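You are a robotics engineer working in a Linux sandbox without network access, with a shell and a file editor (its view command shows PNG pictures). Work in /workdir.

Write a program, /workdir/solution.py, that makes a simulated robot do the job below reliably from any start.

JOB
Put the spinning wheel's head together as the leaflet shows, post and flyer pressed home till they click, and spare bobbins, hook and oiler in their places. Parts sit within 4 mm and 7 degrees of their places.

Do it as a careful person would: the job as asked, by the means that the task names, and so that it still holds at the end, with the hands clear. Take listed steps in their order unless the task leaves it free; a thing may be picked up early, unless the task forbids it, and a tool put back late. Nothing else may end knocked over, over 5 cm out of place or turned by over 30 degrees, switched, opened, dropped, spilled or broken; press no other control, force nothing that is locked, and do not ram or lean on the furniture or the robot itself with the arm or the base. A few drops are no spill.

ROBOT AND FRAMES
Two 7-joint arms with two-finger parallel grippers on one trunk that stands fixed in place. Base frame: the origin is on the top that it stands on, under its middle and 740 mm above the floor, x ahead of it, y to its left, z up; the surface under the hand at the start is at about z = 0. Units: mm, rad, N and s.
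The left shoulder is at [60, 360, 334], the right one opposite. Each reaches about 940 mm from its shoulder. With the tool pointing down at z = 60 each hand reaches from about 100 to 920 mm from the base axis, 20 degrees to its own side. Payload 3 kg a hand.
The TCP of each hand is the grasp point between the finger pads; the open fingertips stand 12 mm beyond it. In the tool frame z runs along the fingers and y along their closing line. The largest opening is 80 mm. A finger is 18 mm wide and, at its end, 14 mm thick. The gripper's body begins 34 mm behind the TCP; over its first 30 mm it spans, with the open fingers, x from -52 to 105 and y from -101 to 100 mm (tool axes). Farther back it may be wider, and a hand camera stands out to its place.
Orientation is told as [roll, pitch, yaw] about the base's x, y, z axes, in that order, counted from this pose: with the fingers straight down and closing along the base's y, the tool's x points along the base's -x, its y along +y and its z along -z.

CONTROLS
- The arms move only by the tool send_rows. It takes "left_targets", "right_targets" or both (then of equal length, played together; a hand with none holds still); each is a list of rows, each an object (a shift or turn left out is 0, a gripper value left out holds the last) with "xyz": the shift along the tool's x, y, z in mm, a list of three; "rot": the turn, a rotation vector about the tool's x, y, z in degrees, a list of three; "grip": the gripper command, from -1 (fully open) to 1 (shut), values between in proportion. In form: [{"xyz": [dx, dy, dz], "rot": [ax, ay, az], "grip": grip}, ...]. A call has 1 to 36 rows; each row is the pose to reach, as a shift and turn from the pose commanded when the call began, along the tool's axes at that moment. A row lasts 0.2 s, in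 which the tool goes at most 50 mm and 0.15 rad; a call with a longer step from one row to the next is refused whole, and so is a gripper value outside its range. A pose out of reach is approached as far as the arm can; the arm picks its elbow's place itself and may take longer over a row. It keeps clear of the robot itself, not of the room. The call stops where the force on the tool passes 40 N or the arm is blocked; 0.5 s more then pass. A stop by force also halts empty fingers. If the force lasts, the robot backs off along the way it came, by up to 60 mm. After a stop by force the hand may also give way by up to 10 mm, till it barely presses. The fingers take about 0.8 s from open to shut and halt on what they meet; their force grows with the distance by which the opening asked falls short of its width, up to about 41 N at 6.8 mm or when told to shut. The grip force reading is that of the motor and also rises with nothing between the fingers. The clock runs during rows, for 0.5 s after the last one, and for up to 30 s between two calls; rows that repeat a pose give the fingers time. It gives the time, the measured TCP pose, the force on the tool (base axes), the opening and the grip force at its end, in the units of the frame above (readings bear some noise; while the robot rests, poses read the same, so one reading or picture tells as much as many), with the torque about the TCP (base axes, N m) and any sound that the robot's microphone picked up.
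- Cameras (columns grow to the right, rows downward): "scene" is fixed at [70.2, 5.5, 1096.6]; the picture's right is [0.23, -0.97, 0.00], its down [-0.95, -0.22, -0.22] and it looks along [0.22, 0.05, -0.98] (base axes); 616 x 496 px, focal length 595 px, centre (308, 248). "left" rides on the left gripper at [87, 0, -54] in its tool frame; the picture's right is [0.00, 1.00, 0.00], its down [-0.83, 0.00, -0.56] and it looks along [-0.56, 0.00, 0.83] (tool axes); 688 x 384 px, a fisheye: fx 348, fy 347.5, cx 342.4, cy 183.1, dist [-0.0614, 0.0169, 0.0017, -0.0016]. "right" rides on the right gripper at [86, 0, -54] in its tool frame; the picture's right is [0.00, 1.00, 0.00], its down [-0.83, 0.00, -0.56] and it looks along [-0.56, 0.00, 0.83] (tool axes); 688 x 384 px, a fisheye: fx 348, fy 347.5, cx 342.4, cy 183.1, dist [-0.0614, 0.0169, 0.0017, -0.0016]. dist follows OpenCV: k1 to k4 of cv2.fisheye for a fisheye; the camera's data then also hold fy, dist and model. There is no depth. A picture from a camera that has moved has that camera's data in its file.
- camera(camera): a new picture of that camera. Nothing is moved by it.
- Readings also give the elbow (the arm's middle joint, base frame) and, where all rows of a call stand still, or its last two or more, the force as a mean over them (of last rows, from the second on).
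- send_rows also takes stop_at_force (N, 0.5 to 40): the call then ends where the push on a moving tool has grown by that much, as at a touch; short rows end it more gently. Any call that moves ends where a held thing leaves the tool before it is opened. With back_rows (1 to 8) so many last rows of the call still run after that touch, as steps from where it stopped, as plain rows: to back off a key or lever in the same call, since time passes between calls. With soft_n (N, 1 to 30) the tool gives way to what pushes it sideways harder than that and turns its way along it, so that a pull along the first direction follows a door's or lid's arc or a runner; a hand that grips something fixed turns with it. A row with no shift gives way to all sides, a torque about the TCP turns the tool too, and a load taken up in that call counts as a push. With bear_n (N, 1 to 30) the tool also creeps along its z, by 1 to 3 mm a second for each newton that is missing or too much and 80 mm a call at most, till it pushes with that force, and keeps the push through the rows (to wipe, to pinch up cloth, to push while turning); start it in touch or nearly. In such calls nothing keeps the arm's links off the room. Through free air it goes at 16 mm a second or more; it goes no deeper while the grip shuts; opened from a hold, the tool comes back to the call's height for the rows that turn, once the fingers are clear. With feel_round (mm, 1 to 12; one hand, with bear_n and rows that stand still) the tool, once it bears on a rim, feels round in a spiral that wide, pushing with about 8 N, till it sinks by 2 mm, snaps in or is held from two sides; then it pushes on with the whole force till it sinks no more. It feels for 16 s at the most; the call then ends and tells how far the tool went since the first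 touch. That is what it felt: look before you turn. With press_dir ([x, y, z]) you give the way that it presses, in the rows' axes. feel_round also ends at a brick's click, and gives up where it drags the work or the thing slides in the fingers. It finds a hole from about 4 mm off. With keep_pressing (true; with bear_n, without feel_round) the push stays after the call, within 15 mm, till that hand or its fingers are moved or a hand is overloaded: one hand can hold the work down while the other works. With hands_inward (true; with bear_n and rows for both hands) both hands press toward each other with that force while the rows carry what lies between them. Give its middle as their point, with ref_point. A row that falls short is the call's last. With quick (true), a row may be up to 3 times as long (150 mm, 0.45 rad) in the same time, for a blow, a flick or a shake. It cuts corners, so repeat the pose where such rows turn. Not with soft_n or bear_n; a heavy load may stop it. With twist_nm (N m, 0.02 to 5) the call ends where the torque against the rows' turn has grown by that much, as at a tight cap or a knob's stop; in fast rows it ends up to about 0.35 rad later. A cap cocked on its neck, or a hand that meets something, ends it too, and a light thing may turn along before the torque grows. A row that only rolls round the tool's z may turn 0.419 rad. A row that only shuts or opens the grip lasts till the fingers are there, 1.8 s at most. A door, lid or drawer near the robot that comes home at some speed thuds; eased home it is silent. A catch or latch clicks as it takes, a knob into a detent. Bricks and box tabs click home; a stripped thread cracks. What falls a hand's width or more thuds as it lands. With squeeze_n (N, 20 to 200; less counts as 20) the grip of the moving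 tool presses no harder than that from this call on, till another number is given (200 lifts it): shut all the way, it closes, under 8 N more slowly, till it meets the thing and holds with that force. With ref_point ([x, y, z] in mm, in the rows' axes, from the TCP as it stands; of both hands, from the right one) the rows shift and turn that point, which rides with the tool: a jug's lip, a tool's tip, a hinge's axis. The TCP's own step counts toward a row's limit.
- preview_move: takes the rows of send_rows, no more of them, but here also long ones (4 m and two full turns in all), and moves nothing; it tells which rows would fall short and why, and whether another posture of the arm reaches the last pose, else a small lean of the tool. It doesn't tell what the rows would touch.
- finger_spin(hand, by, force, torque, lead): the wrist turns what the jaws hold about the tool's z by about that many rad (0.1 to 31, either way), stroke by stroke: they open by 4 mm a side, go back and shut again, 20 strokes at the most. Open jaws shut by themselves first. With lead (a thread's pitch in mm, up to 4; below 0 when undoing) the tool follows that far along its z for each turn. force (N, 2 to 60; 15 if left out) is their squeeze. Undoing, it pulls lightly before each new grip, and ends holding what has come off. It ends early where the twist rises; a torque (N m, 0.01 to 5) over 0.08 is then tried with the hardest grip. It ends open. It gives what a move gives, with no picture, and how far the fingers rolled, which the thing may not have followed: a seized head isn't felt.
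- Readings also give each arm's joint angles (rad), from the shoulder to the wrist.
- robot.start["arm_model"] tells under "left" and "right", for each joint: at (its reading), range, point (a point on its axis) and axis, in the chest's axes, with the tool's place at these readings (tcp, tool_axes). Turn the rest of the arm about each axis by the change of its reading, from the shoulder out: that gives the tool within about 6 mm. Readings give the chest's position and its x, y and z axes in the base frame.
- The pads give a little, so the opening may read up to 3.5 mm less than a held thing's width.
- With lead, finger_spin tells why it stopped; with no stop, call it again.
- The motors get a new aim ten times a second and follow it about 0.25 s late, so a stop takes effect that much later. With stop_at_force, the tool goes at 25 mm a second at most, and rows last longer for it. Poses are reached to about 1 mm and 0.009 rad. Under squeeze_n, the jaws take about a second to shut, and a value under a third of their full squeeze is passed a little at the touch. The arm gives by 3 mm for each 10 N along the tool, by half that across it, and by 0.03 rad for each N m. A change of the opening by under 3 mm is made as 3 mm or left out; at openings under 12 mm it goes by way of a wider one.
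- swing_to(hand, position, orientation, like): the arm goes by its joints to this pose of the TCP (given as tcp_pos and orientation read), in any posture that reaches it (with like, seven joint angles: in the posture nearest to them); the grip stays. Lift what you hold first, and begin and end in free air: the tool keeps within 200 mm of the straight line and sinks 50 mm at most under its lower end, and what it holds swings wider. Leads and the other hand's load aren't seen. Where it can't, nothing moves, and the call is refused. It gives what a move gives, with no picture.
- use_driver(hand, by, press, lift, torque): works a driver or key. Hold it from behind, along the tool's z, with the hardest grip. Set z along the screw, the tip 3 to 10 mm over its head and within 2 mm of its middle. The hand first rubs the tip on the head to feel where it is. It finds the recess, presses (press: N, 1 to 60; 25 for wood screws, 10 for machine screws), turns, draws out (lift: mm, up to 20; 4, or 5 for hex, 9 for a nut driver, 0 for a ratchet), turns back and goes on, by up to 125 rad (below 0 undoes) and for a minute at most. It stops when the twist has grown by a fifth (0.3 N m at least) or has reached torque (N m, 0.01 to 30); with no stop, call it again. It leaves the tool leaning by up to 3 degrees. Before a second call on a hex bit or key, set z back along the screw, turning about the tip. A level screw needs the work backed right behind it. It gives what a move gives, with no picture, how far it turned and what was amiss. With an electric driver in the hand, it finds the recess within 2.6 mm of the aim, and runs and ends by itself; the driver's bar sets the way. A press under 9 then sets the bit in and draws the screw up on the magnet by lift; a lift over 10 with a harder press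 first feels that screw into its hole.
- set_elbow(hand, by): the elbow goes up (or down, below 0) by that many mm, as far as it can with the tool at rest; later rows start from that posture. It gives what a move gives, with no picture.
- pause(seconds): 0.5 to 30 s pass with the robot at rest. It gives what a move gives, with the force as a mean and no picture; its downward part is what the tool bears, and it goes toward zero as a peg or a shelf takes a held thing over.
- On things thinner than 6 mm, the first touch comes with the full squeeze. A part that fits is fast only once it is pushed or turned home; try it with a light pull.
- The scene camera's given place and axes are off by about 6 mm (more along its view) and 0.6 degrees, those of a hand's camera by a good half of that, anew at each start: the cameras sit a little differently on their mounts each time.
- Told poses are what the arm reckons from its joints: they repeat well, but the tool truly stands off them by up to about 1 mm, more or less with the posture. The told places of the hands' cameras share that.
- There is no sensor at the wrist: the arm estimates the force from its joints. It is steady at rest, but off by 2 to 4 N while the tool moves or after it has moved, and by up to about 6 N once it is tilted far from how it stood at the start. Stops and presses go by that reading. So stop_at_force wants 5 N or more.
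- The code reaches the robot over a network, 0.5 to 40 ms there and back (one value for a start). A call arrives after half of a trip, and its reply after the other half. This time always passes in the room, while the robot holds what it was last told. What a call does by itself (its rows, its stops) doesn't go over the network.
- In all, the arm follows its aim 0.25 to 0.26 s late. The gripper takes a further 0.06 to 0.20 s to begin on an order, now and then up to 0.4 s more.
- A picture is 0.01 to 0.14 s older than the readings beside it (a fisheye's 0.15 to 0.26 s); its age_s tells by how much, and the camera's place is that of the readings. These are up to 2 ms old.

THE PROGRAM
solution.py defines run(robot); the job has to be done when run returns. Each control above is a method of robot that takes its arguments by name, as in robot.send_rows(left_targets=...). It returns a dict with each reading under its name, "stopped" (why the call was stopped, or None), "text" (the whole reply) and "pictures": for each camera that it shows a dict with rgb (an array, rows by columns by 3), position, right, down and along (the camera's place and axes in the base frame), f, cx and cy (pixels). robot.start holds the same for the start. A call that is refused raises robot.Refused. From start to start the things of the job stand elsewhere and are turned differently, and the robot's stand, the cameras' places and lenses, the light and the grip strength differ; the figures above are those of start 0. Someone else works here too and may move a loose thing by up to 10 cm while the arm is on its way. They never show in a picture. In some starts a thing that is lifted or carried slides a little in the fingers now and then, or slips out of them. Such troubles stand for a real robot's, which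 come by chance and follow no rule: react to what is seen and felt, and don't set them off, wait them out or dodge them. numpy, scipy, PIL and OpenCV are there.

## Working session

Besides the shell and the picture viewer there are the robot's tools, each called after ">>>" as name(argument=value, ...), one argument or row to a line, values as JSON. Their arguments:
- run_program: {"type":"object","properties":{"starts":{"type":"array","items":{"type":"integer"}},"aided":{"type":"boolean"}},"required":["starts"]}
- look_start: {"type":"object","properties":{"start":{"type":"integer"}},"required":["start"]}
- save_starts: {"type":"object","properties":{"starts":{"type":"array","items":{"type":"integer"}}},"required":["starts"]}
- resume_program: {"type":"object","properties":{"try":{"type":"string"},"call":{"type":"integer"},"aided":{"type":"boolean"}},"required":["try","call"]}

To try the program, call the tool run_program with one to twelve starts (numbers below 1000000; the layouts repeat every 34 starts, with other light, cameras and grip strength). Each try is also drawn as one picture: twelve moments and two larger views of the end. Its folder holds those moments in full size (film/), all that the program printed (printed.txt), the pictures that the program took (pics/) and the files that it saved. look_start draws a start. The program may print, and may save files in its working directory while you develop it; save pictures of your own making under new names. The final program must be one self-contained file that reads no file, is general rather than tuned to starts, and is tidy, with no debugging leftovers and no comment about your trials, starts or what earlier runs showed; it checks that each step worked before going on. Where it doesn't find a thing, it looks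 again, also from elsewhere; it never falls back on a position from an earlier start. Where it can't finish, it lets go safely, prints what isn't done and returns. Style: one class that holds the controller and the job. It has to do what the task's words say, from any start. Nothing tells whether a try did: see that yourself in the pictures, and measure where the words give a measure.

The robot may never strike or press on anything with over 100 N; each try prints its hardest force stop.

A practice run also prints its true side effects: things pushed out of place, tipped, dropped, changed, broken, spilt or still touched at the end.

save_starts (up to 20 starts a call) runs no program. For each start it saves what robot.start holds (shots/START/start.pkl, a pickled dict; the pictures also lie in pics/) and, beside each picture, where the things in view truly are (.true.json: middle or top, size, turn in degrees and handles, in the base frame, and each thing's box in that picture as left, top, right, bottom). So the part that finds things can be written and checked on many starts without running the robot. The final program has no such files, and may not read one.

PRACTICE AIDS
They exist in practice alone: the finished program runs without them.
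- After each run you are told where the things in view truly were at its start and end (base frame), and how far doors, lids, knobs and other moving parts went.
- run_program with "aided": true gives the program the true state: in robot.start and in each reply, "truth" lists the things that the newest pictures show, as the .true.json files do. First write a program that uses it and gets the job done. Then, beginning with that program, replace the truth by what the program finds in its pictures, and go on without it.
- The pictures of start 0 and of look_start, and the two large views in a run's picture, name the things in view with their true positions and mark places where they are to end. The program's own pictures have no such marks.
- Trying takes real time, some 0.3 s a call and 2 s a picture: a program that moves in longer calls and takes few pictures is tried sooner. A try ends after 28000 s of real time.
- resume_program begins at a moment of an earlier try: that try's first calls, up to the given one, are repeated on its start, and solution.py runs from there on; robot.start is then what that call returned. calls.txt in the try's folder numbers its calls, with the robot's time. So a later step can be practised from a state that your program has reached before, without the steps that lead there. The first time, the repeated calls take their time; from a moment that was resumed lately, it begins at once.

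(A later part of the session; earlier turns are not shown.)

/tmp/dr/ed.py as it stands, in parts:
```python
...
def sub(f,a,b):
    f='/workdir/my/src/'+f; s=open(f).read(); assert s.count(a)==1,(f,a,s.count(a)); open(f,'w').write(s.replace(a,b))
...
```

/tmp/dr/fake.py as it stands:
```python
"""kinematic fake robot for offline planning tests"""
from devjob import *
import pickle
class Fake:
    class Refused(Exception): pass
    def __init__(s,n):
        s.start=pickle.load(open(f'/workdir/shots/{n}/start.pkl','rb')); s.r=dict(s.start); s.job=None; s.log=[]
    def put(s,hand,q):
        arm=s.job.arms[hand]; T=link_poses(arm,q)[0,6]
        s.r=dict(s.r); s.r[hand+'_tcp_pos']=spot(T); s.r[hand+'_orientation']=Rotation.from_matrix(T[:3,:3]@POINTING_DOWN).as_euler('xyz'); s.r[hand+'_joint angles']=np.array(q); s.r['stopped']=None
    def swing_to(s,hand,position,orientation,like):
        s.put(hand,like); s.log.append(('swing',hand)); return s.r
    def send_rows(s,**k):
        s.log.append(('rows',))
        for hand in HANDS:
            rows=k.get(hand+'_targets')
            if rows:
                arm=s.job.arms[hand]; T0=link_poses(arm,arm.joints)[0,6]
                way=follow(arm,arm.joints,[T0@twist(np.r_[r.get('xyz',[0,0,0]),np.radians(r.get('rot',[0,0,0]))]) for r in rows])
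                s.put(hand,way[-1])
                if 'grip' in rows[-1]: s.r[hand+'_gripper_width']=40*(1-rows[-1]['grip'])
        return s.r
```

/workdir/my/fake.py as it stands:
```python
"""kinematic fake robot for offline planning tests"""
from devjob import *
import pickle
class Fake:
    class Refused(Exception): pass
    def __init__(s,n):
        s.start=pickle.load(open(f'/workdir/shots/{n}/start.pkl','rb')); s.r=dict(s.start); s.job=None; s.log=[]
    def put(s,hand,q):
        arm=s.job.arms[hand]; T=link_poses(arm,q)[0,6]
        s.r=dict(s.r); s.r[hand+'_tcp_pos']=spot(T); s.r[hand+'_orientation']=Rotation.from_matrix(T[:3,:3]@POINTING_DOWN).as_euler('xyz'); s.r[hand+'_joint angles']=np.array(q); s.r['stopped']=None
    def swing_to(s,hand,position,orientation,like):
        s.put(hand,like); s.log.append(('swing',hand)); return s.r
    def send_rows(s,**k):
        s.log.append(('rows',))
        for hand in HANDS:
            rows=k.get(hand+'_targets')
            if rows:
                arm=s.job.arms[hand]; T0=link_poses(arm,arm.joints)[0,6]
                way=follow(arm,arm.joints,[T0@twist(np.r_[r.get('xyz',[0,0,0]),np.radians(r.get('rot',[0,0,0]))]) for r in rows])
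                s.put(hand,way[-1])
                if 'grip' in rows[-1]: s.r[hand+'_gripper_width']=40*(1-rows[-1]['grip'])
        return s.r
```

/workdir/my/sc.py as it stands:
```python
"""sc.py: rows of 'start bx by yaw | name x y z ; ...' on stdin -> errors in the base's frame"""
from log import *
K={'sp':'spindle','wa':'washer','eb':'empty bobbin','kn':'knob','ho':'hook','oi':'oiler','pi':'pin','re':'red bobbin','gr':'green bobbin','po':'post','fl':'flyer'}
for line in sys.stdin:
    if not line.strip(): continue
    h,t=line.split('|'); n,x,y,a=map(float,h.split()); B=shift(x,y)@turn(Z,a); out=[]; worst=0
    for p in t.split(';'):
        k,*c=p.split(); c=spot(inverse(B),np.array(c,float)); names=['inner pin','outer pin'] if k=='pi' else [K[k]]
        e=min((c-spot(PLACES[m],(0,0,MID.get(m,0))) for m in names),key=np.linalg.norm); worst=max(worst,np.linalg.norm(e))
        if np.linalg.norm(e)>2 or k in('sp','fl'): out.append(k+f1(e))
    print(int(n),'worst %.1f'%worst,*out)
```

View /workdir/my/v.png

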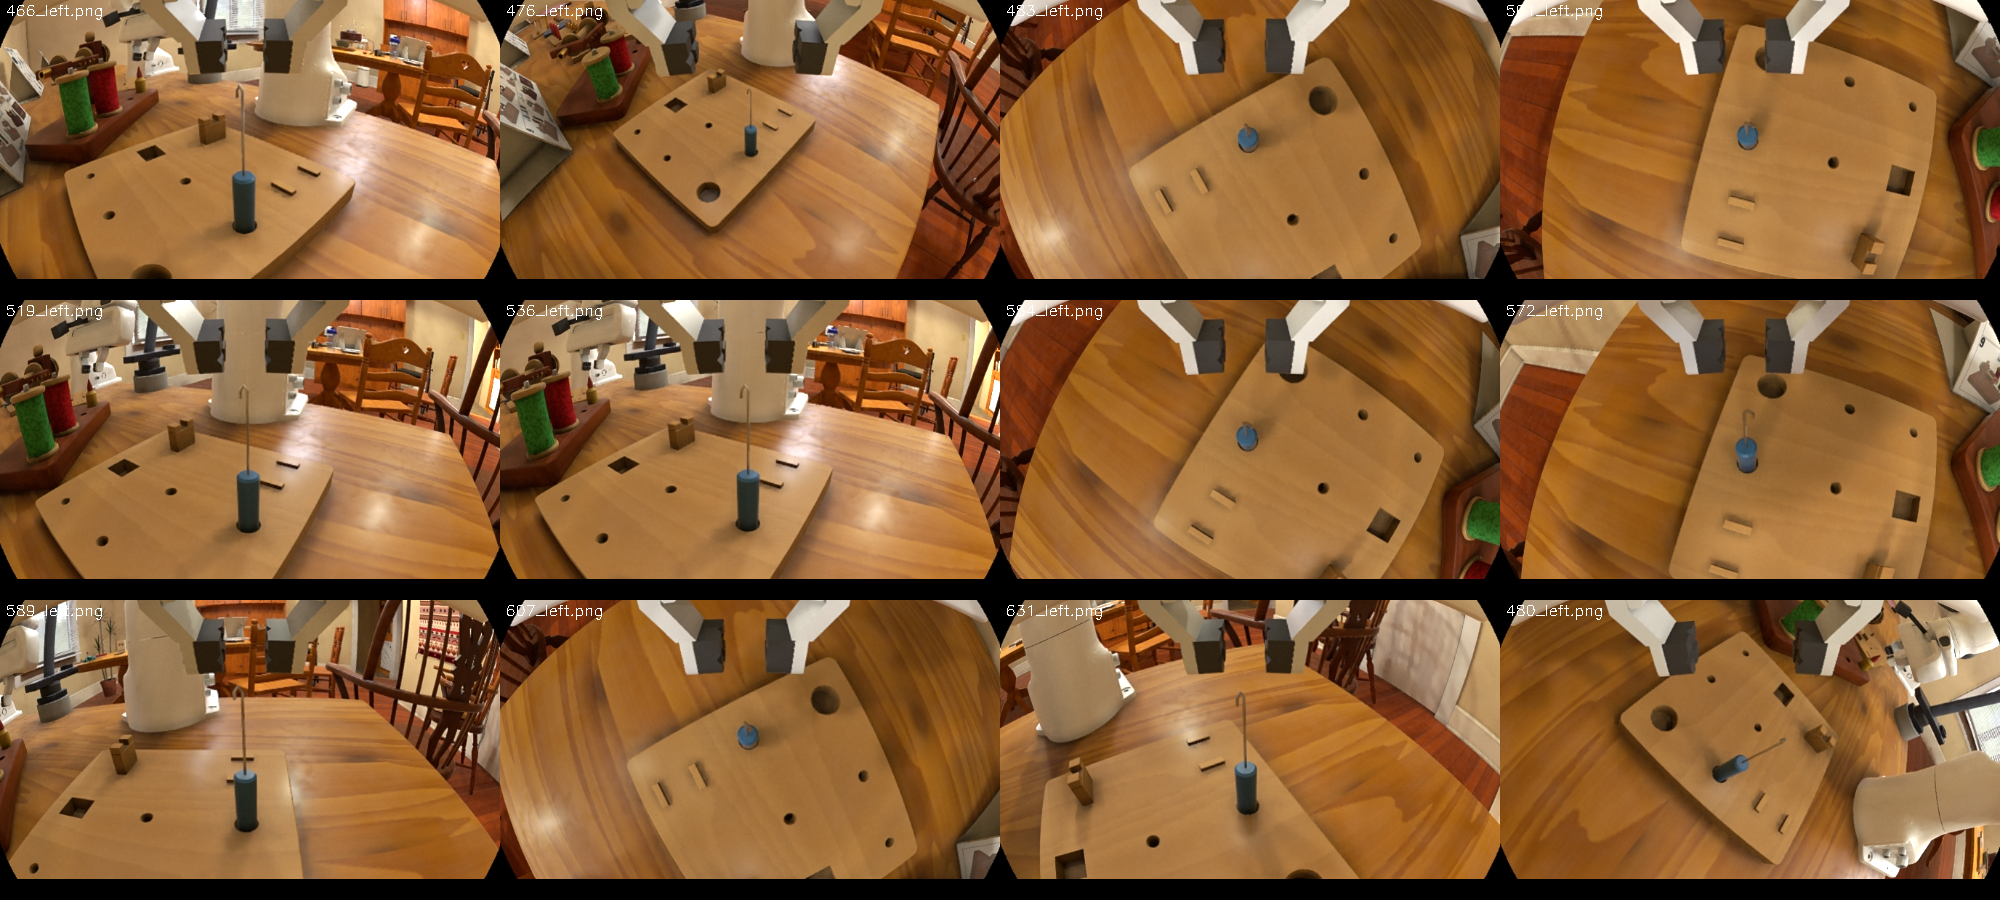

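```bash
cd /workdir/my; for f in $(grep -l -E 'TAKE hook .* 1.6 ' ../runs/0[23]*/log.txt); do echo $f; grep -A7 -E 'TAKE hook .* 1.6 ' $f | grep -E 'TAKE|took|>>>|!|let go' | cut -c1-150; grep -E 'let go hook' $f | cut -c1-100; done | head -90; grep -h -E 'let go (inner|outer) pin' ../runs/03*/log.txt | grep -o 'w [0-9.]*' | sort | uniq -c | tr '\n' ' '; grep -n -i 'width' /workdir/my/fake.py | head
```

```text
../runs/028_start118/log.txt
  927 #360 v70   TAKE hook left hold 21 False (0.0 0.0 85.0) (-0.5 0.0 -0.9) 1.6 0.0
  944 #368 v71   took w 1.0 (-0.2 0.0 -0.3 0.0 0.0 0.0)
  961 #376 v72    let go hook F (0.0 2.5 3.1) w 1.0 rel (-0.7 -0.2 -0.1)
  961 #376 v72    let go hook F (0.0 2.5 3.1) w 1.0 rel (-0.7 -0.2 -0.1)
../runs/033_start158/log.txt
 1055 #499 v98   TAKE hook left hold 19 False (0.0 0.0 85.0) (-0.3 0.0 -1.0) 1.6 0.0
 1072 #507 v99   took w 0.8 (-0.1 0.0 -0.2 0.0 0.0 0.0)
 1133 #538 v103   TAKE hook left hold 19 False (0.0 0.0 85.0) (-0.3 0.0 -1.0) 1.6 0.0
 1144 #544 v104   took w 0.8 (-0.2 0.0 0.4 0.0 0.0 0.0)
 1154 #551 v106   >>> Setback with the hook: the hook has shifted in the fingers.
 1131 #535 v102     let go hook F (-0.9 0.3 2.0) w 0.8 rel (437.3 -334.4 2.7)
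 1175 #562 v108    let go hook F (-0.6 0.6 2.1) w 0.8 rel (-1.0 0.8 0.3)
../runs/033_start191/log.txt
 1088 #503 v82   TAKE hook right hold 20 False (0.0 0.0 85.0) (0.3 0.0 -1.0) 1.6 0.0
 1126 #521 v83   took w 0.9 (-0.3 0.0 0.3 0.0 0.0 0.0)
 1137 #527 v84       ! stopped in row 6 (right hand): the force on the tool changed by as much as was asked; the commanded pose now lies on the row's 
 1153 #537 v86    let go hook F (-1.6 -0.2 1.1) w 0.9 rel (0.4 0.3 1.3)
../runs/035_start231/log.txt
 1015 #459 v96   TAKE hook right hold 21 False (0.0 0.0 85.0) (-0.5 0.0 -0.9) 1.6 0.0
 1040 #471 v97   took w 0.7 (-0.3 0.0 0.2 0.0 0.0 0.0)
 1053 #477 v98    let go hook F (-0.3 0.9 1.5) w 0.7 rel (0.3 1.1 -0.8)
../runs/035_start235/log.txt
  853 #435 v79   TAKE hook left hold 18 False (0.0 0.0 85.0) (0.0 0.0 -1.0) 1.6 0.0
  870 #456 v79   TAKE hook left hold 18 False (0.0 0.0 85.0) (0.0 0.0 -1.0) 1.6 0.0
  870 #468 v79   TAKE hook left hold 18 False (0.0 0.0 85.0) (0.0 0.0 -1.0) 1.6 0.0
  870 #480 v79   TAKE hook left hold 18 False (0.0 0.0 85.0) (0.0 0.0 -1.0) 1.6 0.0
  917 #513 v82    let go hook F (-0.3 1.6 0.9) w 1.0 rel (-0.4 -0.9 0.7)
../runs/038_start351/log.txt
  931 #353 v77   TAKE hook left hold 22 False (0.0 0.0 85.0) (0.5 0.0 -0.9) 1.6 0.0
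  954 #363 v78   took w 0.9 (-0.2 0.0 -0.2 0.0 0.0 0.0)
  963 #367 v78   >>> Setback with the hook: the hook slipped out of the fingers.
 1561 #567 v113   TAKE hook right hold 18 False (0.0 0.0 85.0) (0.0 0.0 -1.0) 1.6 0.0
 1577 #576 v114   took w 0.9 (0.2 0.0 -0.1 0.0 0.0 0.0)
 1595 #585 v116    let go hook F (-1.0 -3.6 3.0) w 0.9 rel (0.1 -0.2 -0.2)
 1559 #564 v112     let go hook F (-0.7 0.1 0.8) w 13.0 rel (-40.5 -438.7 -6.3)
 1595 #585 v116    let go hook F (-1.0 -3.6 3.0) w 0.9 rel (0.1 -0.2 -0.2)
      2 w 6.6       2 w 6.7       4 w 6.8       1 w 6.9       8 w 7.1      10 w 7.2      17 w 7.3       8 w 7.4       6 w 7.5 21:                if 'grip' in rows[-1]: s.r[hand+'_gripper_width']=40*(1-rows[-1]['grip'])
```

```bash
cd /workdir/my; export OMP_NUM_THREADS=1; python3 sc.py <<'EOF'
400 330 340 156|sp 364 369 124;wa 382 360 124;eb 341 379 123;kn 400 352 160;ho 366 275 61;oi 416 252 46;pi 216 343 65;re 289 311 73;pi 289 310 65;gr 216 343 73;po 401 352 82;fl 318 389 123
401 275 -88 39|sp 287 -130 124;wa 270 -143 124;eb 306 -115 123;kn 254 -156 160;ho 200 -91 61;oi 158 -126 46;pi 327 14 65;re 266 -36 73;pi 266 -37 65;gr 326 14 73;po 254 -157 82;fl 326 -99 123
402 350 211 3|sp 334 170 124;wa 313 169 124;eb 358 172 123;kn 292 167 160;ho 287 253 61;oi 232 249 46;pi 452 263 65;re 373 258 73;pi 372 258 65;gr 452 263 73;po 292 168 82;fl 383 173 123
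403 260 -42 73|sp 292 -72 124;wa 286 -92 124;eb 300 -48 123;kn 280 -111 160;ho 199 -86 61;oi 182 -138 46;pi 248 72 65;re 224 -4 73;pi 224 -4 65;gr 249 72 73;po 280 -111 82;fl 307 -24 123
404 286 -108 4|sp 269 -149 124;wa 249 -150 124;eb 294 -147 123;kn 228 -151 160;ho 223 -67 61;oi 168 -70 46;pi 387 -57 65;re 308 -61 73;pi 307 -61 65;gr 387 -57 73;po 228 -152 82;fl 319 -145 123
406 290 49 177|sp 311 88 124;wa 331 87 124;eb 286 89 123;kn 352 86 160;ho 348 1 61;oi 403 -2 46;pi 183 9 65;re 263 4 73;pi 263 5 65;gr 183 9 73;po 352 86 82;fl 261 90 123
408 276 13 -170|sp 287 56 124;wa 307 59 124;eb 263 52 123;kn 328 63 160;ho 342 -21 61;oi 396 -11 46;pi 180 -49 65;re 259 -35 73;pi 259 -35 65;gr 180 -49 73;po 328 63 82;fl 238 48 123
409 189 -56 81|sp 225 -82 124;wa 222 -101 124;eb 229 -57 123;kn 219 -122 160;ho 134 -108 61;oi 126 -163 46;pi 161 54 65;re 147 -25 73;pi 148 -25 65;gr 162 54 73;po 219 -122 82;fl 233 -32 123
407 237 46 -34|sp 200 23 124;eb 220 10 123;kn 165 46 160;ho 212 117 61;oi 166 147 46;pi 349 25 65;re 284 70 73;pi 283 70 65;gr 350 25 73;po 165 46 82;fl 241 -4 123
410 336 31 -94|sp 297 53 124;wa 299 73 124;eb 296 28 123;kn 300 93 160;ho 385 88 61;oi 388 144 46;pi 374 -76 65;re 379 4 73;pi 379 4 65;gr 373 -76 73;po 300 94 82;fl 294 3 123
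411 332 -19 -93|sp 293 1 124;wa 294 22 124;eb 292 -23 123;kn 296 43 160;ho 381 38 61;oi 383 93 46;pi 372 -126 65;re 377 -47 73;pi 376 -47 65;gr 372 -126 73;po 295 43 82;fl 290 -48 123
412 307 439 -84|sp 266 454 124;wa 263 473 124;eb 269 429 123;kn 261 494 160;ho 345 504 61;oi 339 558 46;pi 364 339 65;re 356 420 73;pi 355 419 65;gr 364 339 73;po 261 494 82;fl 272 404 123
413 234 -116 -159|sp 237 -71 124;wa 256 -64 124;eb 214 -80 123;kn 276 -57 160;ho 306 -136 61;oi 357 -118 46;pi 152 -195 65;re 227 -166 73;pi 226 -167 65;gr 151 -195 73;po 276 -57 82;fl 191 -89 123
414 309 457 110|sp 353 452 124;wa 359 433 124;eb 344 476 123;kn 366 414 160;ho 287 385 61;oi 305 333 46;pi 231 541 65;re 259 465 73;pi 259 465 65;gr 232 541 73;po 367 414 82;fl 336 499 123
415 285 -58 -111|sp 253 -27 124;wa 261 -8 124;eb 245 -50 123;kn 269 12 160;ho 348 -18 61;oi 367 33 46;pi 289 -173 65;re 317 -98 73;pi 317 -98 65;gr 289 -173 73;po 268 12 82;fl 236 -74 123
416 248 234 -84|sp 206 248 124;wa 204 268 124;eb 208 223 123;kn 202 289 160;ho 287 298 61;oi 281 352 46;pi 303 134 65;re 296 213 73;pi 296 213 65;gr 303 133 73;po 202 289 82;fl 210 198 123
417 337 -199 -22|sp 304 -229 124;wa 286 -221 124;eb 328 -238 123;kn 267 -214 160;ho 298 -135 61;oi 248 -114 46;pi 451 -196 65;re 377 -165 73;pi 377 -166 65;gr 451 -196 73;po 266 -213 82;fl 351 -248 123
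418 227 4 -103|sp 192 31 124;wa 197 51 124;eb 187 7 123;kn 201 72 160;ho 284 53 61;oi 296 107 46;pi 248 -107 65;re 266 -30 73;pi 266 -30 65;gr 247 -107 73;po 201 72 82;fl 181 -18 123
EOF
grep -h -E 'hook' ../runs/033_start158/log.txt | tail -n 14 | cut -c1-170
```

```text
400 worst 3.2 sp(-2.3 -0.3 -2.0) wa(0.1 0.6 -2.0) eb(0.3 -0.1 -3.0) re(0.7 -1.8 0.5) fl(-1.1 0.1 -3.0)
401 worst 3.4 sp(-0.1 -0.2 -2.0) wa(1.0 0.4 -2.0) eb(1.6 -0.5 -3.0) gr(-1.2 2.2 0.5) fl(0.7 -0.6 -3.0)
402 worst 3.2 sp(-1.1 -0.1 -2.0) wa(0.4 -0.0 -2.0) eb(0.4 0.6 -3.0) fl(-1.0 0.3 -3.0)
403 worst 3.2 sp(-2.3 0.6 -2.0) wa(-0.7 0.5 -2.0) eb(0.5 -0.0 -3.0) fl(-1.0 0.3 -3.0)
404 worst 3.5 sp(-2.8 0.3 -2.0) wa(-0.3 0.7 -2.0) eb(-0.2 0.5 -3.0) fl(-1.7 0.8 -3.0)
406 worst 3.2 sp(-1.9 -0.0 -2.0) wa(0.5 -0.1 -2.0) eb(0.6 0.3 -3.0) fl(-0.9 0.6 -3.0)
408 worst 3.3 sp(-1.3 -0.4 -2.0) wa(1.0 0.1 -2.0) eb(0.5 -0.7 -3.0) fl(-0.7 -1.1 -3.0)
409 worst 3.7 sp(-3.0 0.4 -2.0) wa(0.2 0.4 -2.0) eb(-0.2 0.3 -3.0) fl(-1.4 0.3 -3.0)
407 worst 3.2 sp(-0.8 0.2 -2.0) eb(0.5 0.6 -3.0) fl(-0.7 0.8 -3.0)
410 worst 3.2 sp(-2.2 -0.4 -2.0) wa(0.2 0.2 -2.0) eb(0.3 0.3 -3.0) fl(-1.1 0.1 -3.0)
411 worst 3.1 sp(-0.9 0.0 -2.0) wa(0.5 -0.1 -2.0) eb(0.6 0.3 -3.0) fl(-0.8 -0.4 -3.0)
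412 worst 3.5 sp(-2.2 0.8 -2.0) wa(1.1 -0.2 -2.0) eb(0.5 1.2 -3.0) re(-1.0 1.7 0.5) fl(-0.9 1.5 -3.0)
413 worst 3.4 sp(-1.9 -0.9 -2.0) wa(0.3 -0.7 -2.0) eb(0.3 -0.8 -3.0) fl(-1.5 -0.6 -3.0)
414 worst 3.5 sp(-2.7 0.4 -2.0) wa(-0.2 1.2 -2.0) eb(0.4 0.6 -3.0) fl(-1.8 0.3 -3.0)
415 worst 3.3 sp(-0.5 -1.0 -2.0) wa(1.4 -0.3 -2.0) eb(1.4 -0.2 -3.0) fl(0.5 -0.0 -3.0)
416 worst 3.4 sp(-1.3 -0.3 -2.0) wa(1.1 -0.2 -2.0) eb(1.3 -0.9 -3.0) fl(-0.2 -1.6 -3.0)
417 worst 3.1 sp(-2.4 -0.2 -2.0) wa(0.5 0.5 -2.0) eb(0.8 0.5 -3.0) fl(-0.7 -0.2 -3.0)
418 worst 3.1 sp(-1.4 -0.2 -2.0) wa(0.5 0.2 -2.0) eb(0.6 0.4 -3.0) fl(-0.2 0.1 -3.0)
 1090 #518 v100   >>> Setback with the hook: the hook stuck on its way in.
 1098 #524 v102    aim hook True W grip (-1.4 0.0 1.2 -0.0 0.7 -0.0) sup 0.70 n 537 base 0 (-0.1 -0.5 -0.1) sup 0.75 n 364 err(-0.3 0.1 8.3) tilt 0 err(-0.5 0.6 -0.0) til
 1105 #527 v102   >>> Setback with the hook: the hook stuck on its way in.
 1106 #528 v102    DETOUR hook
 1131 #535 v102     let go hook F (-0.9 0.3 2.0) w 0.8 rel (437.3 -334.4 2.7)
 1133 #538 v103     fit hook (2.2 0.5 0.0 0.1 -0.1 -0.0) sup 0.80 n 350 err(0.0 1.4 -1.0) tilt 0
 1133 #538 v103   TAKE hook left hold 19 False (0.0 0.0 85.0) (-0.3 0.0 -1.0) 1.6 0.0
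 1138 #540 v104   fit hook (0.6 -0.3 -0.1 -0.1 -0.3 -0.0) sup 0.90 n 362 err(0.4 1.2 -1.0) tilt 0
 1154 #551 v106    aim hook None W grip (-5.1 0.3 8.5 0.2 2.2 0.0) sup 0.84 n 574 base 0 (0.0 0.1 -0.1) sup 0.78 n 349 err(0.3 0.9 0.2) tilt 2 err(-0.6 0.9 -0.1) tilt 0 d
 1154 #551 v106   >>> Setback with the hook: the hook has shifted in the fingers.
 1167 #558 v108    aim hook True W grip (-0.4 0.0 0.8 0.0 -0.2 0.0) sup 0.80 n 574 base 0 (0.0 0.0 0.1) sup 0.81 n 342 err(0.2 0.1 -0.3) tilt 0 err(-0.5 0.8 -0.1) tilt 0 
 1175 #562 v108    let go hook F (-0.6 0.6 2.1) w 0.8 rel (-1.0 0.8 0.3)
 1177 #565 v109   fit hook (-0.0 0.0 0.0 0.0 -0.2 0.0) sup 0.77 n 267 err(0.5 0.8 -0.8) tilt 0
 1177 #565 v109   in_place hook True
```

```bash
cd /workdir/my; grep -n "0.4 \* arm.hold.width" src/*.py; cmp final.py ../solution.py && echo same
```

```text
src/5_job.py:85:            if arm.load and (dropped or arm.width < max(arm.hold.width - 6, 0.4 * arm.hold.width)):
same
```

```bash
cd /workdir/my; sed -n 60,125p src/5_job.py; cat ../runs/040_start419/printed.txt | head -60; grep -n "width" ../runs/040_start419/calls.txt | tail -5
```

```text
        for hand in HANDS:
            model = robot.start['arm_model'][hand]
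            low, high = np.array(model['range']).T
            high[3] = min(high[3], TIGHTEST_ELBOW)
            self.arms[hand] = SimpleNamespace(
                hand=hand, sign=JOINT_SIGN[hand], low=low, high=high, shoulder=np.add(model['point'][0], robot.start['chest position']),
                aim=None, load=None, hold=None, grip=None, way_out=[], watching=False, slipped=False)
        self.note(robot.start)

    # ------------------------------------------------------------ the controls

    def note(self, reply):
        """Take over the readings of a reply."""
        self.reply = reply
        self.clicked |= any(sound in str(reply.get('heard')) for sound in ('snap', 'click'))
        for hand, arm in self.arms.items():
            arm.tool = shift(*reply[hand + '_tcp_pos'])
            arm.tool[:3, :3] = Rotation.from_euler('xyz', reply[hand + '_orientation']).as_matrix() @ POINTING_DOWN
            arm.joints = np.array(reply[hand + '_joint angles'])
            arm.width = reply[hand + '_gripper_width']
            arm.force = np.array(reply.get(hand + '_mean force', reply[hand + '_wrist_force']))
            if arm.aim is None:
                arm.aim = arm.tool
        for arm in self.arms.values():
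            dropped = f'({arm.hand} hand): the held thing left' in str(reply.get('stopped'))
            if arm.load and (dropped or arm.width < max(arm.hold.width - 6, 0.4 * arm.hold.width)):
                name, arm.load, arm.slipped, self.lost_at = arm.load, None, True, spot(arm.tool)
                for each in self.arms.values():
                    each.aim = each.tool
                raise Slip(f'the {name} slipped out of the fingers')

    def other(self, arm):
        return self.arms[HANDS[arm.hand == 'left']]

    def free_arms(self):
        return [arm for arm in self.arms.values() if not arm.load]

    def send(self, arm, poses, step=30.0, **options):
        """Run the tool along straight lines through the poses; tell why it stopped early, if it did."""
        poses = subdivide([arm.aim] + list(poses), step, 7.0)
        for i in range(0, len(poses), 35):
            changes = [untwist(inverse(arm.aim) @ T) for T in poses[i:i + 35]]
            rows = [{'xyz': c[:3].tolist(), 'rot': np.degrees(c[3:]).tolist()} for c in changes + changes[-1:]]
            self.note(self.robot.send_rows(**{arm.hand + '_targets': rows}, **options))
            arm.aim = poses[i:i + 35][-1]
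            if self.reply['stopped'] or np.linalg.norm(spot(arm.aim) - spot(arm.tool)) > 16:
                arm.aim = arm.tool
                return self.reply['stopped'] or 'fell short'
        return None

    def jaws(self, arm, width, **options):
        self.note(self.robot.send_rows(**{arm.hand + '_targets': [{'grip': 1 - width / 40}] * 2}, **options))

    def swing(self, arm, joints, halvings=2):
        """Go to a posture by the joints, and tell whether the arm got there; a refused swing is tried in halves."""
        tool = link_poses(arm, joints)[0, 6]
        try:
            self.note(self.robot.swing_to(
                hand=arm.hand, position=spot(tool).tolist(), like=joints.tolist(),
                orientation=Rotation.from_matrix(tool[:3, :3] @ POINTING_DOWN).as_euler('xyz').tolist()))
        except self.robot.Refused:
            if not halvings:
                raise NoPlan(f'the {arm.hand} arm cannot swing there') from None
            return self.swing(arm, (arm.joints + joints) / 2, halvings - 1) and self.swing(arm, joints, halvings - 1)
        arm.aim = arm.tool
        return not self.reply['stopped'] and np.linalg.norm(spot(tool) - spot(arm.tool)) < 8
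Setback with the knob: the knob had moved.
Setback with the knob: the knob had moved.
Setback with the hook: the hook slipped out of the fingers.
Setback with the hook: the hook slipped out of the fingers.
Setback with the hook: the hook slipped out of the fingers.
Setback with the hook: the hook slipped out of the fingers.
Setback with the hook: the hook slipped out of the fingers.
Setback with the hook: the hook slipped out of the fingers.
Setback with the hook: the hook slipped out of the fingers.
Setback with the hook: the hook slipped out of the fingers.
Setback with the hook: the hook slipped out of the fingers.
Setback with the hook: the hook slipped out of the fingers.
Stopped: the hook could not be put in its place.
Not done: hook.
```

```bash
cd /workdir/my; ls ../runs/040_start419 | head; wc -l ../runs/040_start419/calls.txt; tail -30 ../runs/040_start419/calls.txt | cut -c1-260; grep -n "def pick" -A75 src/5_job.py | head -150
```

```text
calls.txt
film
film.png
pics
printed.txt
solution.py
590 ../runs/040_start419/calls.txt
561 1195.5 s send_rows
562 1198.2 s send_rows
563 1199.5 s send_rows
564 1200.7 s send_rows
565 1202.8 s swing_to
566 1202.8 s camera
567 1207.9 s swing_to
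568 1208.0 s camera
569 1212.2 s swing_to
570 1212.3 s camera
571 1218.5 s send_rows
572 1220.1 s swing_to
573 1222.3 s swing_to
574 1224.6 s swing_to
575 1227.5 s swing_to
576 1229.1 s swing_to
577 1230.7 s swing_to
578 1232.1 s swing_to
579 1232.2 s camera
580 1234.6 s send_rows
581 1235.9 s send_rows
582 1237.1 s send_rows
583 1238.2 s send_rows
584 1239.2 s send_rows
585 1242.0 s send_rows
586 1243.3 s send_rows
587 1244.5 s send_rows
588 1246.0 s swing_to
589 1248.3 s swing_to
590 1250.6 s swing_to
```

```bash
cd /workdir/my; grep -n "    def " src/5_job.py | head -100; grep -n "arm.load = \|arm.load, " src/*.py
```

```text
40:    def __init__(self, robot):
71:    def note(self, reply):
91:    def other(self, arm):
94:    def free_arms(self):
97:    def send(self, arm, poses, step=30.0, **options):
110:    def jaws(self, arm, width, **options):
113:    def swing(self, arm, joints, halvings=2):
129:    def obstacles(self, without=(), more=(), table=True, margin=True):
134:    def tool_balls(self, width, load=None, grip=None):
142:    def hull(self, arm, links, extra=np.zeros((0, 4))):
147:    def arm_gaps(self, arm, links, solids, partner=None, extra=np.zeros((0, 4))):
166:    def screen(self, arm, paths, costs, balls, solids, margin):
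179:    def stations(self, arm, paths, costs, balls, solids, margin=2.0, partner=RESTING):
204:    def run_through(self, arm, path, middle, joints, solids, partner):
218:    def at_ease(self, arm, way, solids, partner):
224:    def passage(self, arm, ends, care):
230:        def measure(joints):
238:        def advance(a, b):
252:    def route(self, arm, goal):
282:    def travel(self, arm, way):
299:    def park(self, arm):
305:    def make_room(self, arm):
312:    def go(self, station, beside=False):
329:    def reach(self, stations, beside=False, width=None):
src/5_job.py:86:                name, arm.load, arm.slipped, self.lost_at = arm.load, None, True, spot(arm.tool)
src/5_job.py:226:        other, balls = self.other(arm), self.tool_balls(arm.width, arm.load, arm.grip)
src/6_see.py:12:        view.holds = {hand: (arm.width, arm.load, arm.grip) for hand, arm in self.arms.items()}
src/6_see.py:50:        return merge(*(self.stations(arm, tools[:, None], costs, self.tool_balls(arm.width, arm.load, arm.grip),
src/8_do.py:43:        name, views = arm.load, self.watch(arm)
src/8_do.py:95:        arm.load, arm.hold, arm.grip = name, hold._replace(askew=None), shift(miss[0], 0, miss[2]) @ inverse(hold.pose)
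src/8_do.py:121:        name, arm.load = arm.load, None
src/8_do.py:144:        name, self.at[arm.load] = arm.load, pose
src/8_do.py:257:            steps = [partial(self.move_aside, arm.load, [(0, arm, arm.hold)], wanted, fall)
src/8_do.py:334:        name, entry = arm.load, PARTS[arm.load].entry
src/8_do.py:374:        name, self.other(arm).watching = arm.load, False
src/8_do.py:395:        name, roll = arm.load, PARTS[arm.load].turns[station.index]
src/8_do.py:423:        name, early = arm.load, arm.hold.early
src/8_do.py:441:        name, station = arm.load, self.line_up(arm, planned)
```

```bash
cd /workdir/my; sed -n 1,135p src/8_do.py
```

```text
    # ------------------------------------------------------------ taking and setting down

    def refit(self, name, views):
        """Match the base or a board anew; it counts as shifted only if that matches better."""
        firm = [part for part in self.group(name)[1:] if name != 'base' or part not in ON_AXLE]
        pose, model = levelled(self.at[name]), self.model_of(name, firm)
        still, shifted = (sought([name, *firm], model, pose, (far, far, 0.2, 0.05, 0.05, far / 2.5), pose) for far in (0.6, 5))
        self.fit([still], views, (3.5, 2, 1.5))
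        self.fit([shifted], views, (16, 10, 6, 3.5, 2, 1.5))
        item = shifted if shifted.support > 1.12 * still.support + 0.04 and shifted.count > 60 else still
        if item.count > 60 and item.support < SEEN:
            return False
        self.move(name, item.pose)
        return True

    def track_base(self, views):
        """Match the base anew; if it is no longer about where it was, look for it."""
        if not self.refit('base', views):
            self.draw_back()
            self.locate('base')
            raise Setback('the base had moved')

    def match_held(self, arm, views, sideways):
        """The best match of a held part; only a view from the side shows how it has slid or turned between the fingers."""
        end_on = abs(arm.grip[:3, 2] @ unit(spot(CAMERA_MOUNT))) > 0.93
        slide, lean = (3, 4) if sideways else (1.2, 0.02 if end_on else 1.2)
        sag, items = -unit(arm.tool[2, :3] * (1, 0, 1)), []
        for slid, turned in product((0, 5, 10), (0, 4, -4, 9, -9, 16, -16, 25, -25)):
            pose = shift(*slid * sag) @ turn(Y, turned) @ arm.grip
            items.append(sought([arm.load], MODELS[arm.load], pose, (slide, 0.4, slide, 0.5, lean, 0.5), np.eye(4), arm.hand))
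            self.fit(items[-1:], views, (10, 6, 3.5, 2, 1.5))
            if not sideways or items[0].evidence > 0.65:
                break
        return max(items, key=lambda item: item.evidence * (1.1 if item is items[0] else 1))

    def watch(self, arm):
        """Views from a hand, and from the other one if it stands by."""
        other = self.other(arm)
        return [self.snap(each.hand) for each in ((arm, other) if other.watching or other.way_out else (arm,))]

    def take_aim(self, arm):
        """Match a held part and the base about its way in, each against the other; tell whether the part matched well."""
        name, views = arm.load, self.watch(arm)
        self.track_base(views)
        match, parts, pairs = self.match_held(arm, views, self.other(arm).watching), GOES_ON.get(name, []), []
        for offset in [(0, 0), *2.2 * ANY_ROLL[::4, :2, 0]]:
            pose = levelled(self.at['base']) @ shift(*offset)
            base = sought(['base', *parts], self.model_of('base', parts), pose, (2, 2, 0.6, 0.1, 0.1, 0.3), pose @ shift(*mouth(name)))
            base.focus = mouth(name)
            pairs.append((copy(match), base))
            self.fit(pairs[-1], views, (6, 4, 3, 2, 1.5))
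        held, base = max(pairs, key=lambda pair: (pair[0].evidence + pair[1].evidence) * (1.05 if pair is pairs[0] else 1))
        if base.support > SEEN:
            self.move('base', base.pose)
        if held.support > SEEN:
            arm.grip = held.pose
        slip = untwist(arm.grip @ arm.hold.pose)
        if np.linalg.norm(slip[:3]) > 7 or np.degrees(np.linalg.norm(slip[3:])) > 8:
            arm.hold = arm.hold._replace(pose=inverse(arm.grip))
            raise Setback(f'the {name} has shifted in the fingers')
        return held.support > 1.3 * SEEN

    def recheck(self, name, view):
        """Match a part anew from close by; if it is not there, look for its board or for itself."""
        board, before = self.on.get(name, (None,))[0], self.at[name]
        if not board or self.refit(board, [view]):
            item = sought([name], MODELS[name], self.at[name], (3, 3, 0.5, 0.7, 0.7, 3), shift(*spot(self.at[name])))
            self.fit([item], [view], (4, 2.5, 1.5) if board else (9, 6, 3.5, 2, 1.5))
            if item.support > SEEN:
                self.at[name] = item.pose
            if item.evidence > SEEN:
                return
        if board:
            self.locate(board)
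        if not board or np.linalg.norm(spot(self.at[name]) - spot(before)) < 4:
            self.locate(name)
        raise Setback(f'the {name} had moved')

    def take(self, arm, name, hold):
        path, before = self.reach(self.pick_stations(arm, name, hold), width=opening(hold)).path, self.at[name]
        self.recheck(name, self.snap(arm.hand))
        path = self.at[name] @ inverse(before) @ path
        arm.aim, arm.way_out = arm.tool, [path[0]]
        if not self.send(arm, path[1:3], stop_at_force=14):
            arm.aim = arm.tool
            self.send(arm, [path[3]], stop_at_force=10)
        miss = spot(inverse(arm.tool) @ path[3])
        if np.linalg.norm(miss) > 3:
            self.give_up_grip(arm, name, f'the fingers met something beside the {name}')
        self.jaws(arm, 0, squeeze_n=PARTS[name].squeeze)
        if not -4 < arm.width - hold.width < (2 if hold.askew is None else 14):
            self.jaws(arm, opening(hold))
            self.give_up_grip(arm, name, f'the fingers did not close on the {name}')
        miss = spot(inverse(arm.tool) @ path[3])
        arm.load, arm.hold, arm.grip = name, hold._replace(askew=None), shift(miss[0], 0, miss[2]) @ inverse(hold.pose)
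        self.taken_from[name] = self.at[name]
        self.on.pop(name, None)
        self.forget(name)
        arm.way_out = [path[4]]
        self.withdraw(arm)
        if arm.width > hold.width + 2:
            self.jaws(arm, 0, squeeze_n=PARTS[name].squeeze)
        if arm.width > hold.width + 2:
            self.send(arm, [path[3]], stop_at_force=8)
            self.let_go(arm, 25)
            self.give_up_grip(arm, name, f'the {name} sat askew in the fingers')

    def give_up_grip(self, arm, name, reason):
        """Draw back from a part that the fingers missed, and see how it lies now."""
        self.withdraw(arm)
        if name not in self.on:
            self.locate(name)
        raise Setback(reason)

    def withdraw(self, arm):
        way, arm.way_out = arm.way_out, []
        if way and self.send(arm, way):
            raise Setback(f'the {arm.hand} hand was stopped as it drew back')

    def let_go(self, arm, clear):
        name, arm.load = arm.load, None
        self.jaws(arm, min(arm.hold.width + clear, 80))
        self.at[name] = arm.tool @ arm.grip
        arm.way_out = [arm.aim @ shift(z=-50)]

    def shed(self, arm):
        """After a slip the part may still hang in the fingers, even if they shut: lower the hand and open it wide."""
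        arm.slipped, start = False, arm.tool
        self.jaws(arm, 0, squeeze_n=20)
        width, room = min(arm.width + 40, 80), 2 if arm.width > 0.4 else 60
        solids, balls, way, low = self.obstacles(), self.tool_balls(width), arm.joints[None], start
        for tool in subdivide([start, shift(z=-600) @ start], 8):
            way = follow(arm, way[0], [tool])
            if (way is None or not self.at_ease(arm, way, solids, self.other(arm).joints)
                    or clearance(solids, carry(tool[None], balls[:, :3]), balls[:, 3], 70)[0] < room):
```

```bash
cd /workdir/my; python3 - <<'E'
from ed import *
sub('5_job.py',"max(arm.hold.width - 6, 0.4 * arm.hold.width)","max(arm.hold.width - 6, 0.5 * arm.hold.width - 0.7)")
E
./build.sh; cp final.py ../solution.py; diff ../solution.py ../runs/040_start419/solution.py; python3 -c "import ast;ast.parse(open('/workdir/solution.py').read())"; wc ../solution.py
```

```text
986c986
<             if arm.load and (dropped or arm.width < max(arm.hold.width - 6, 0.5 * arm.hold.width - 0.7)):
---
>             if arm.load and (dropped or arm.width < max(arm.hold.width - 6, 0.4 * arm.hold.width)):
  2521  17099 138865 ../solution.py
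```

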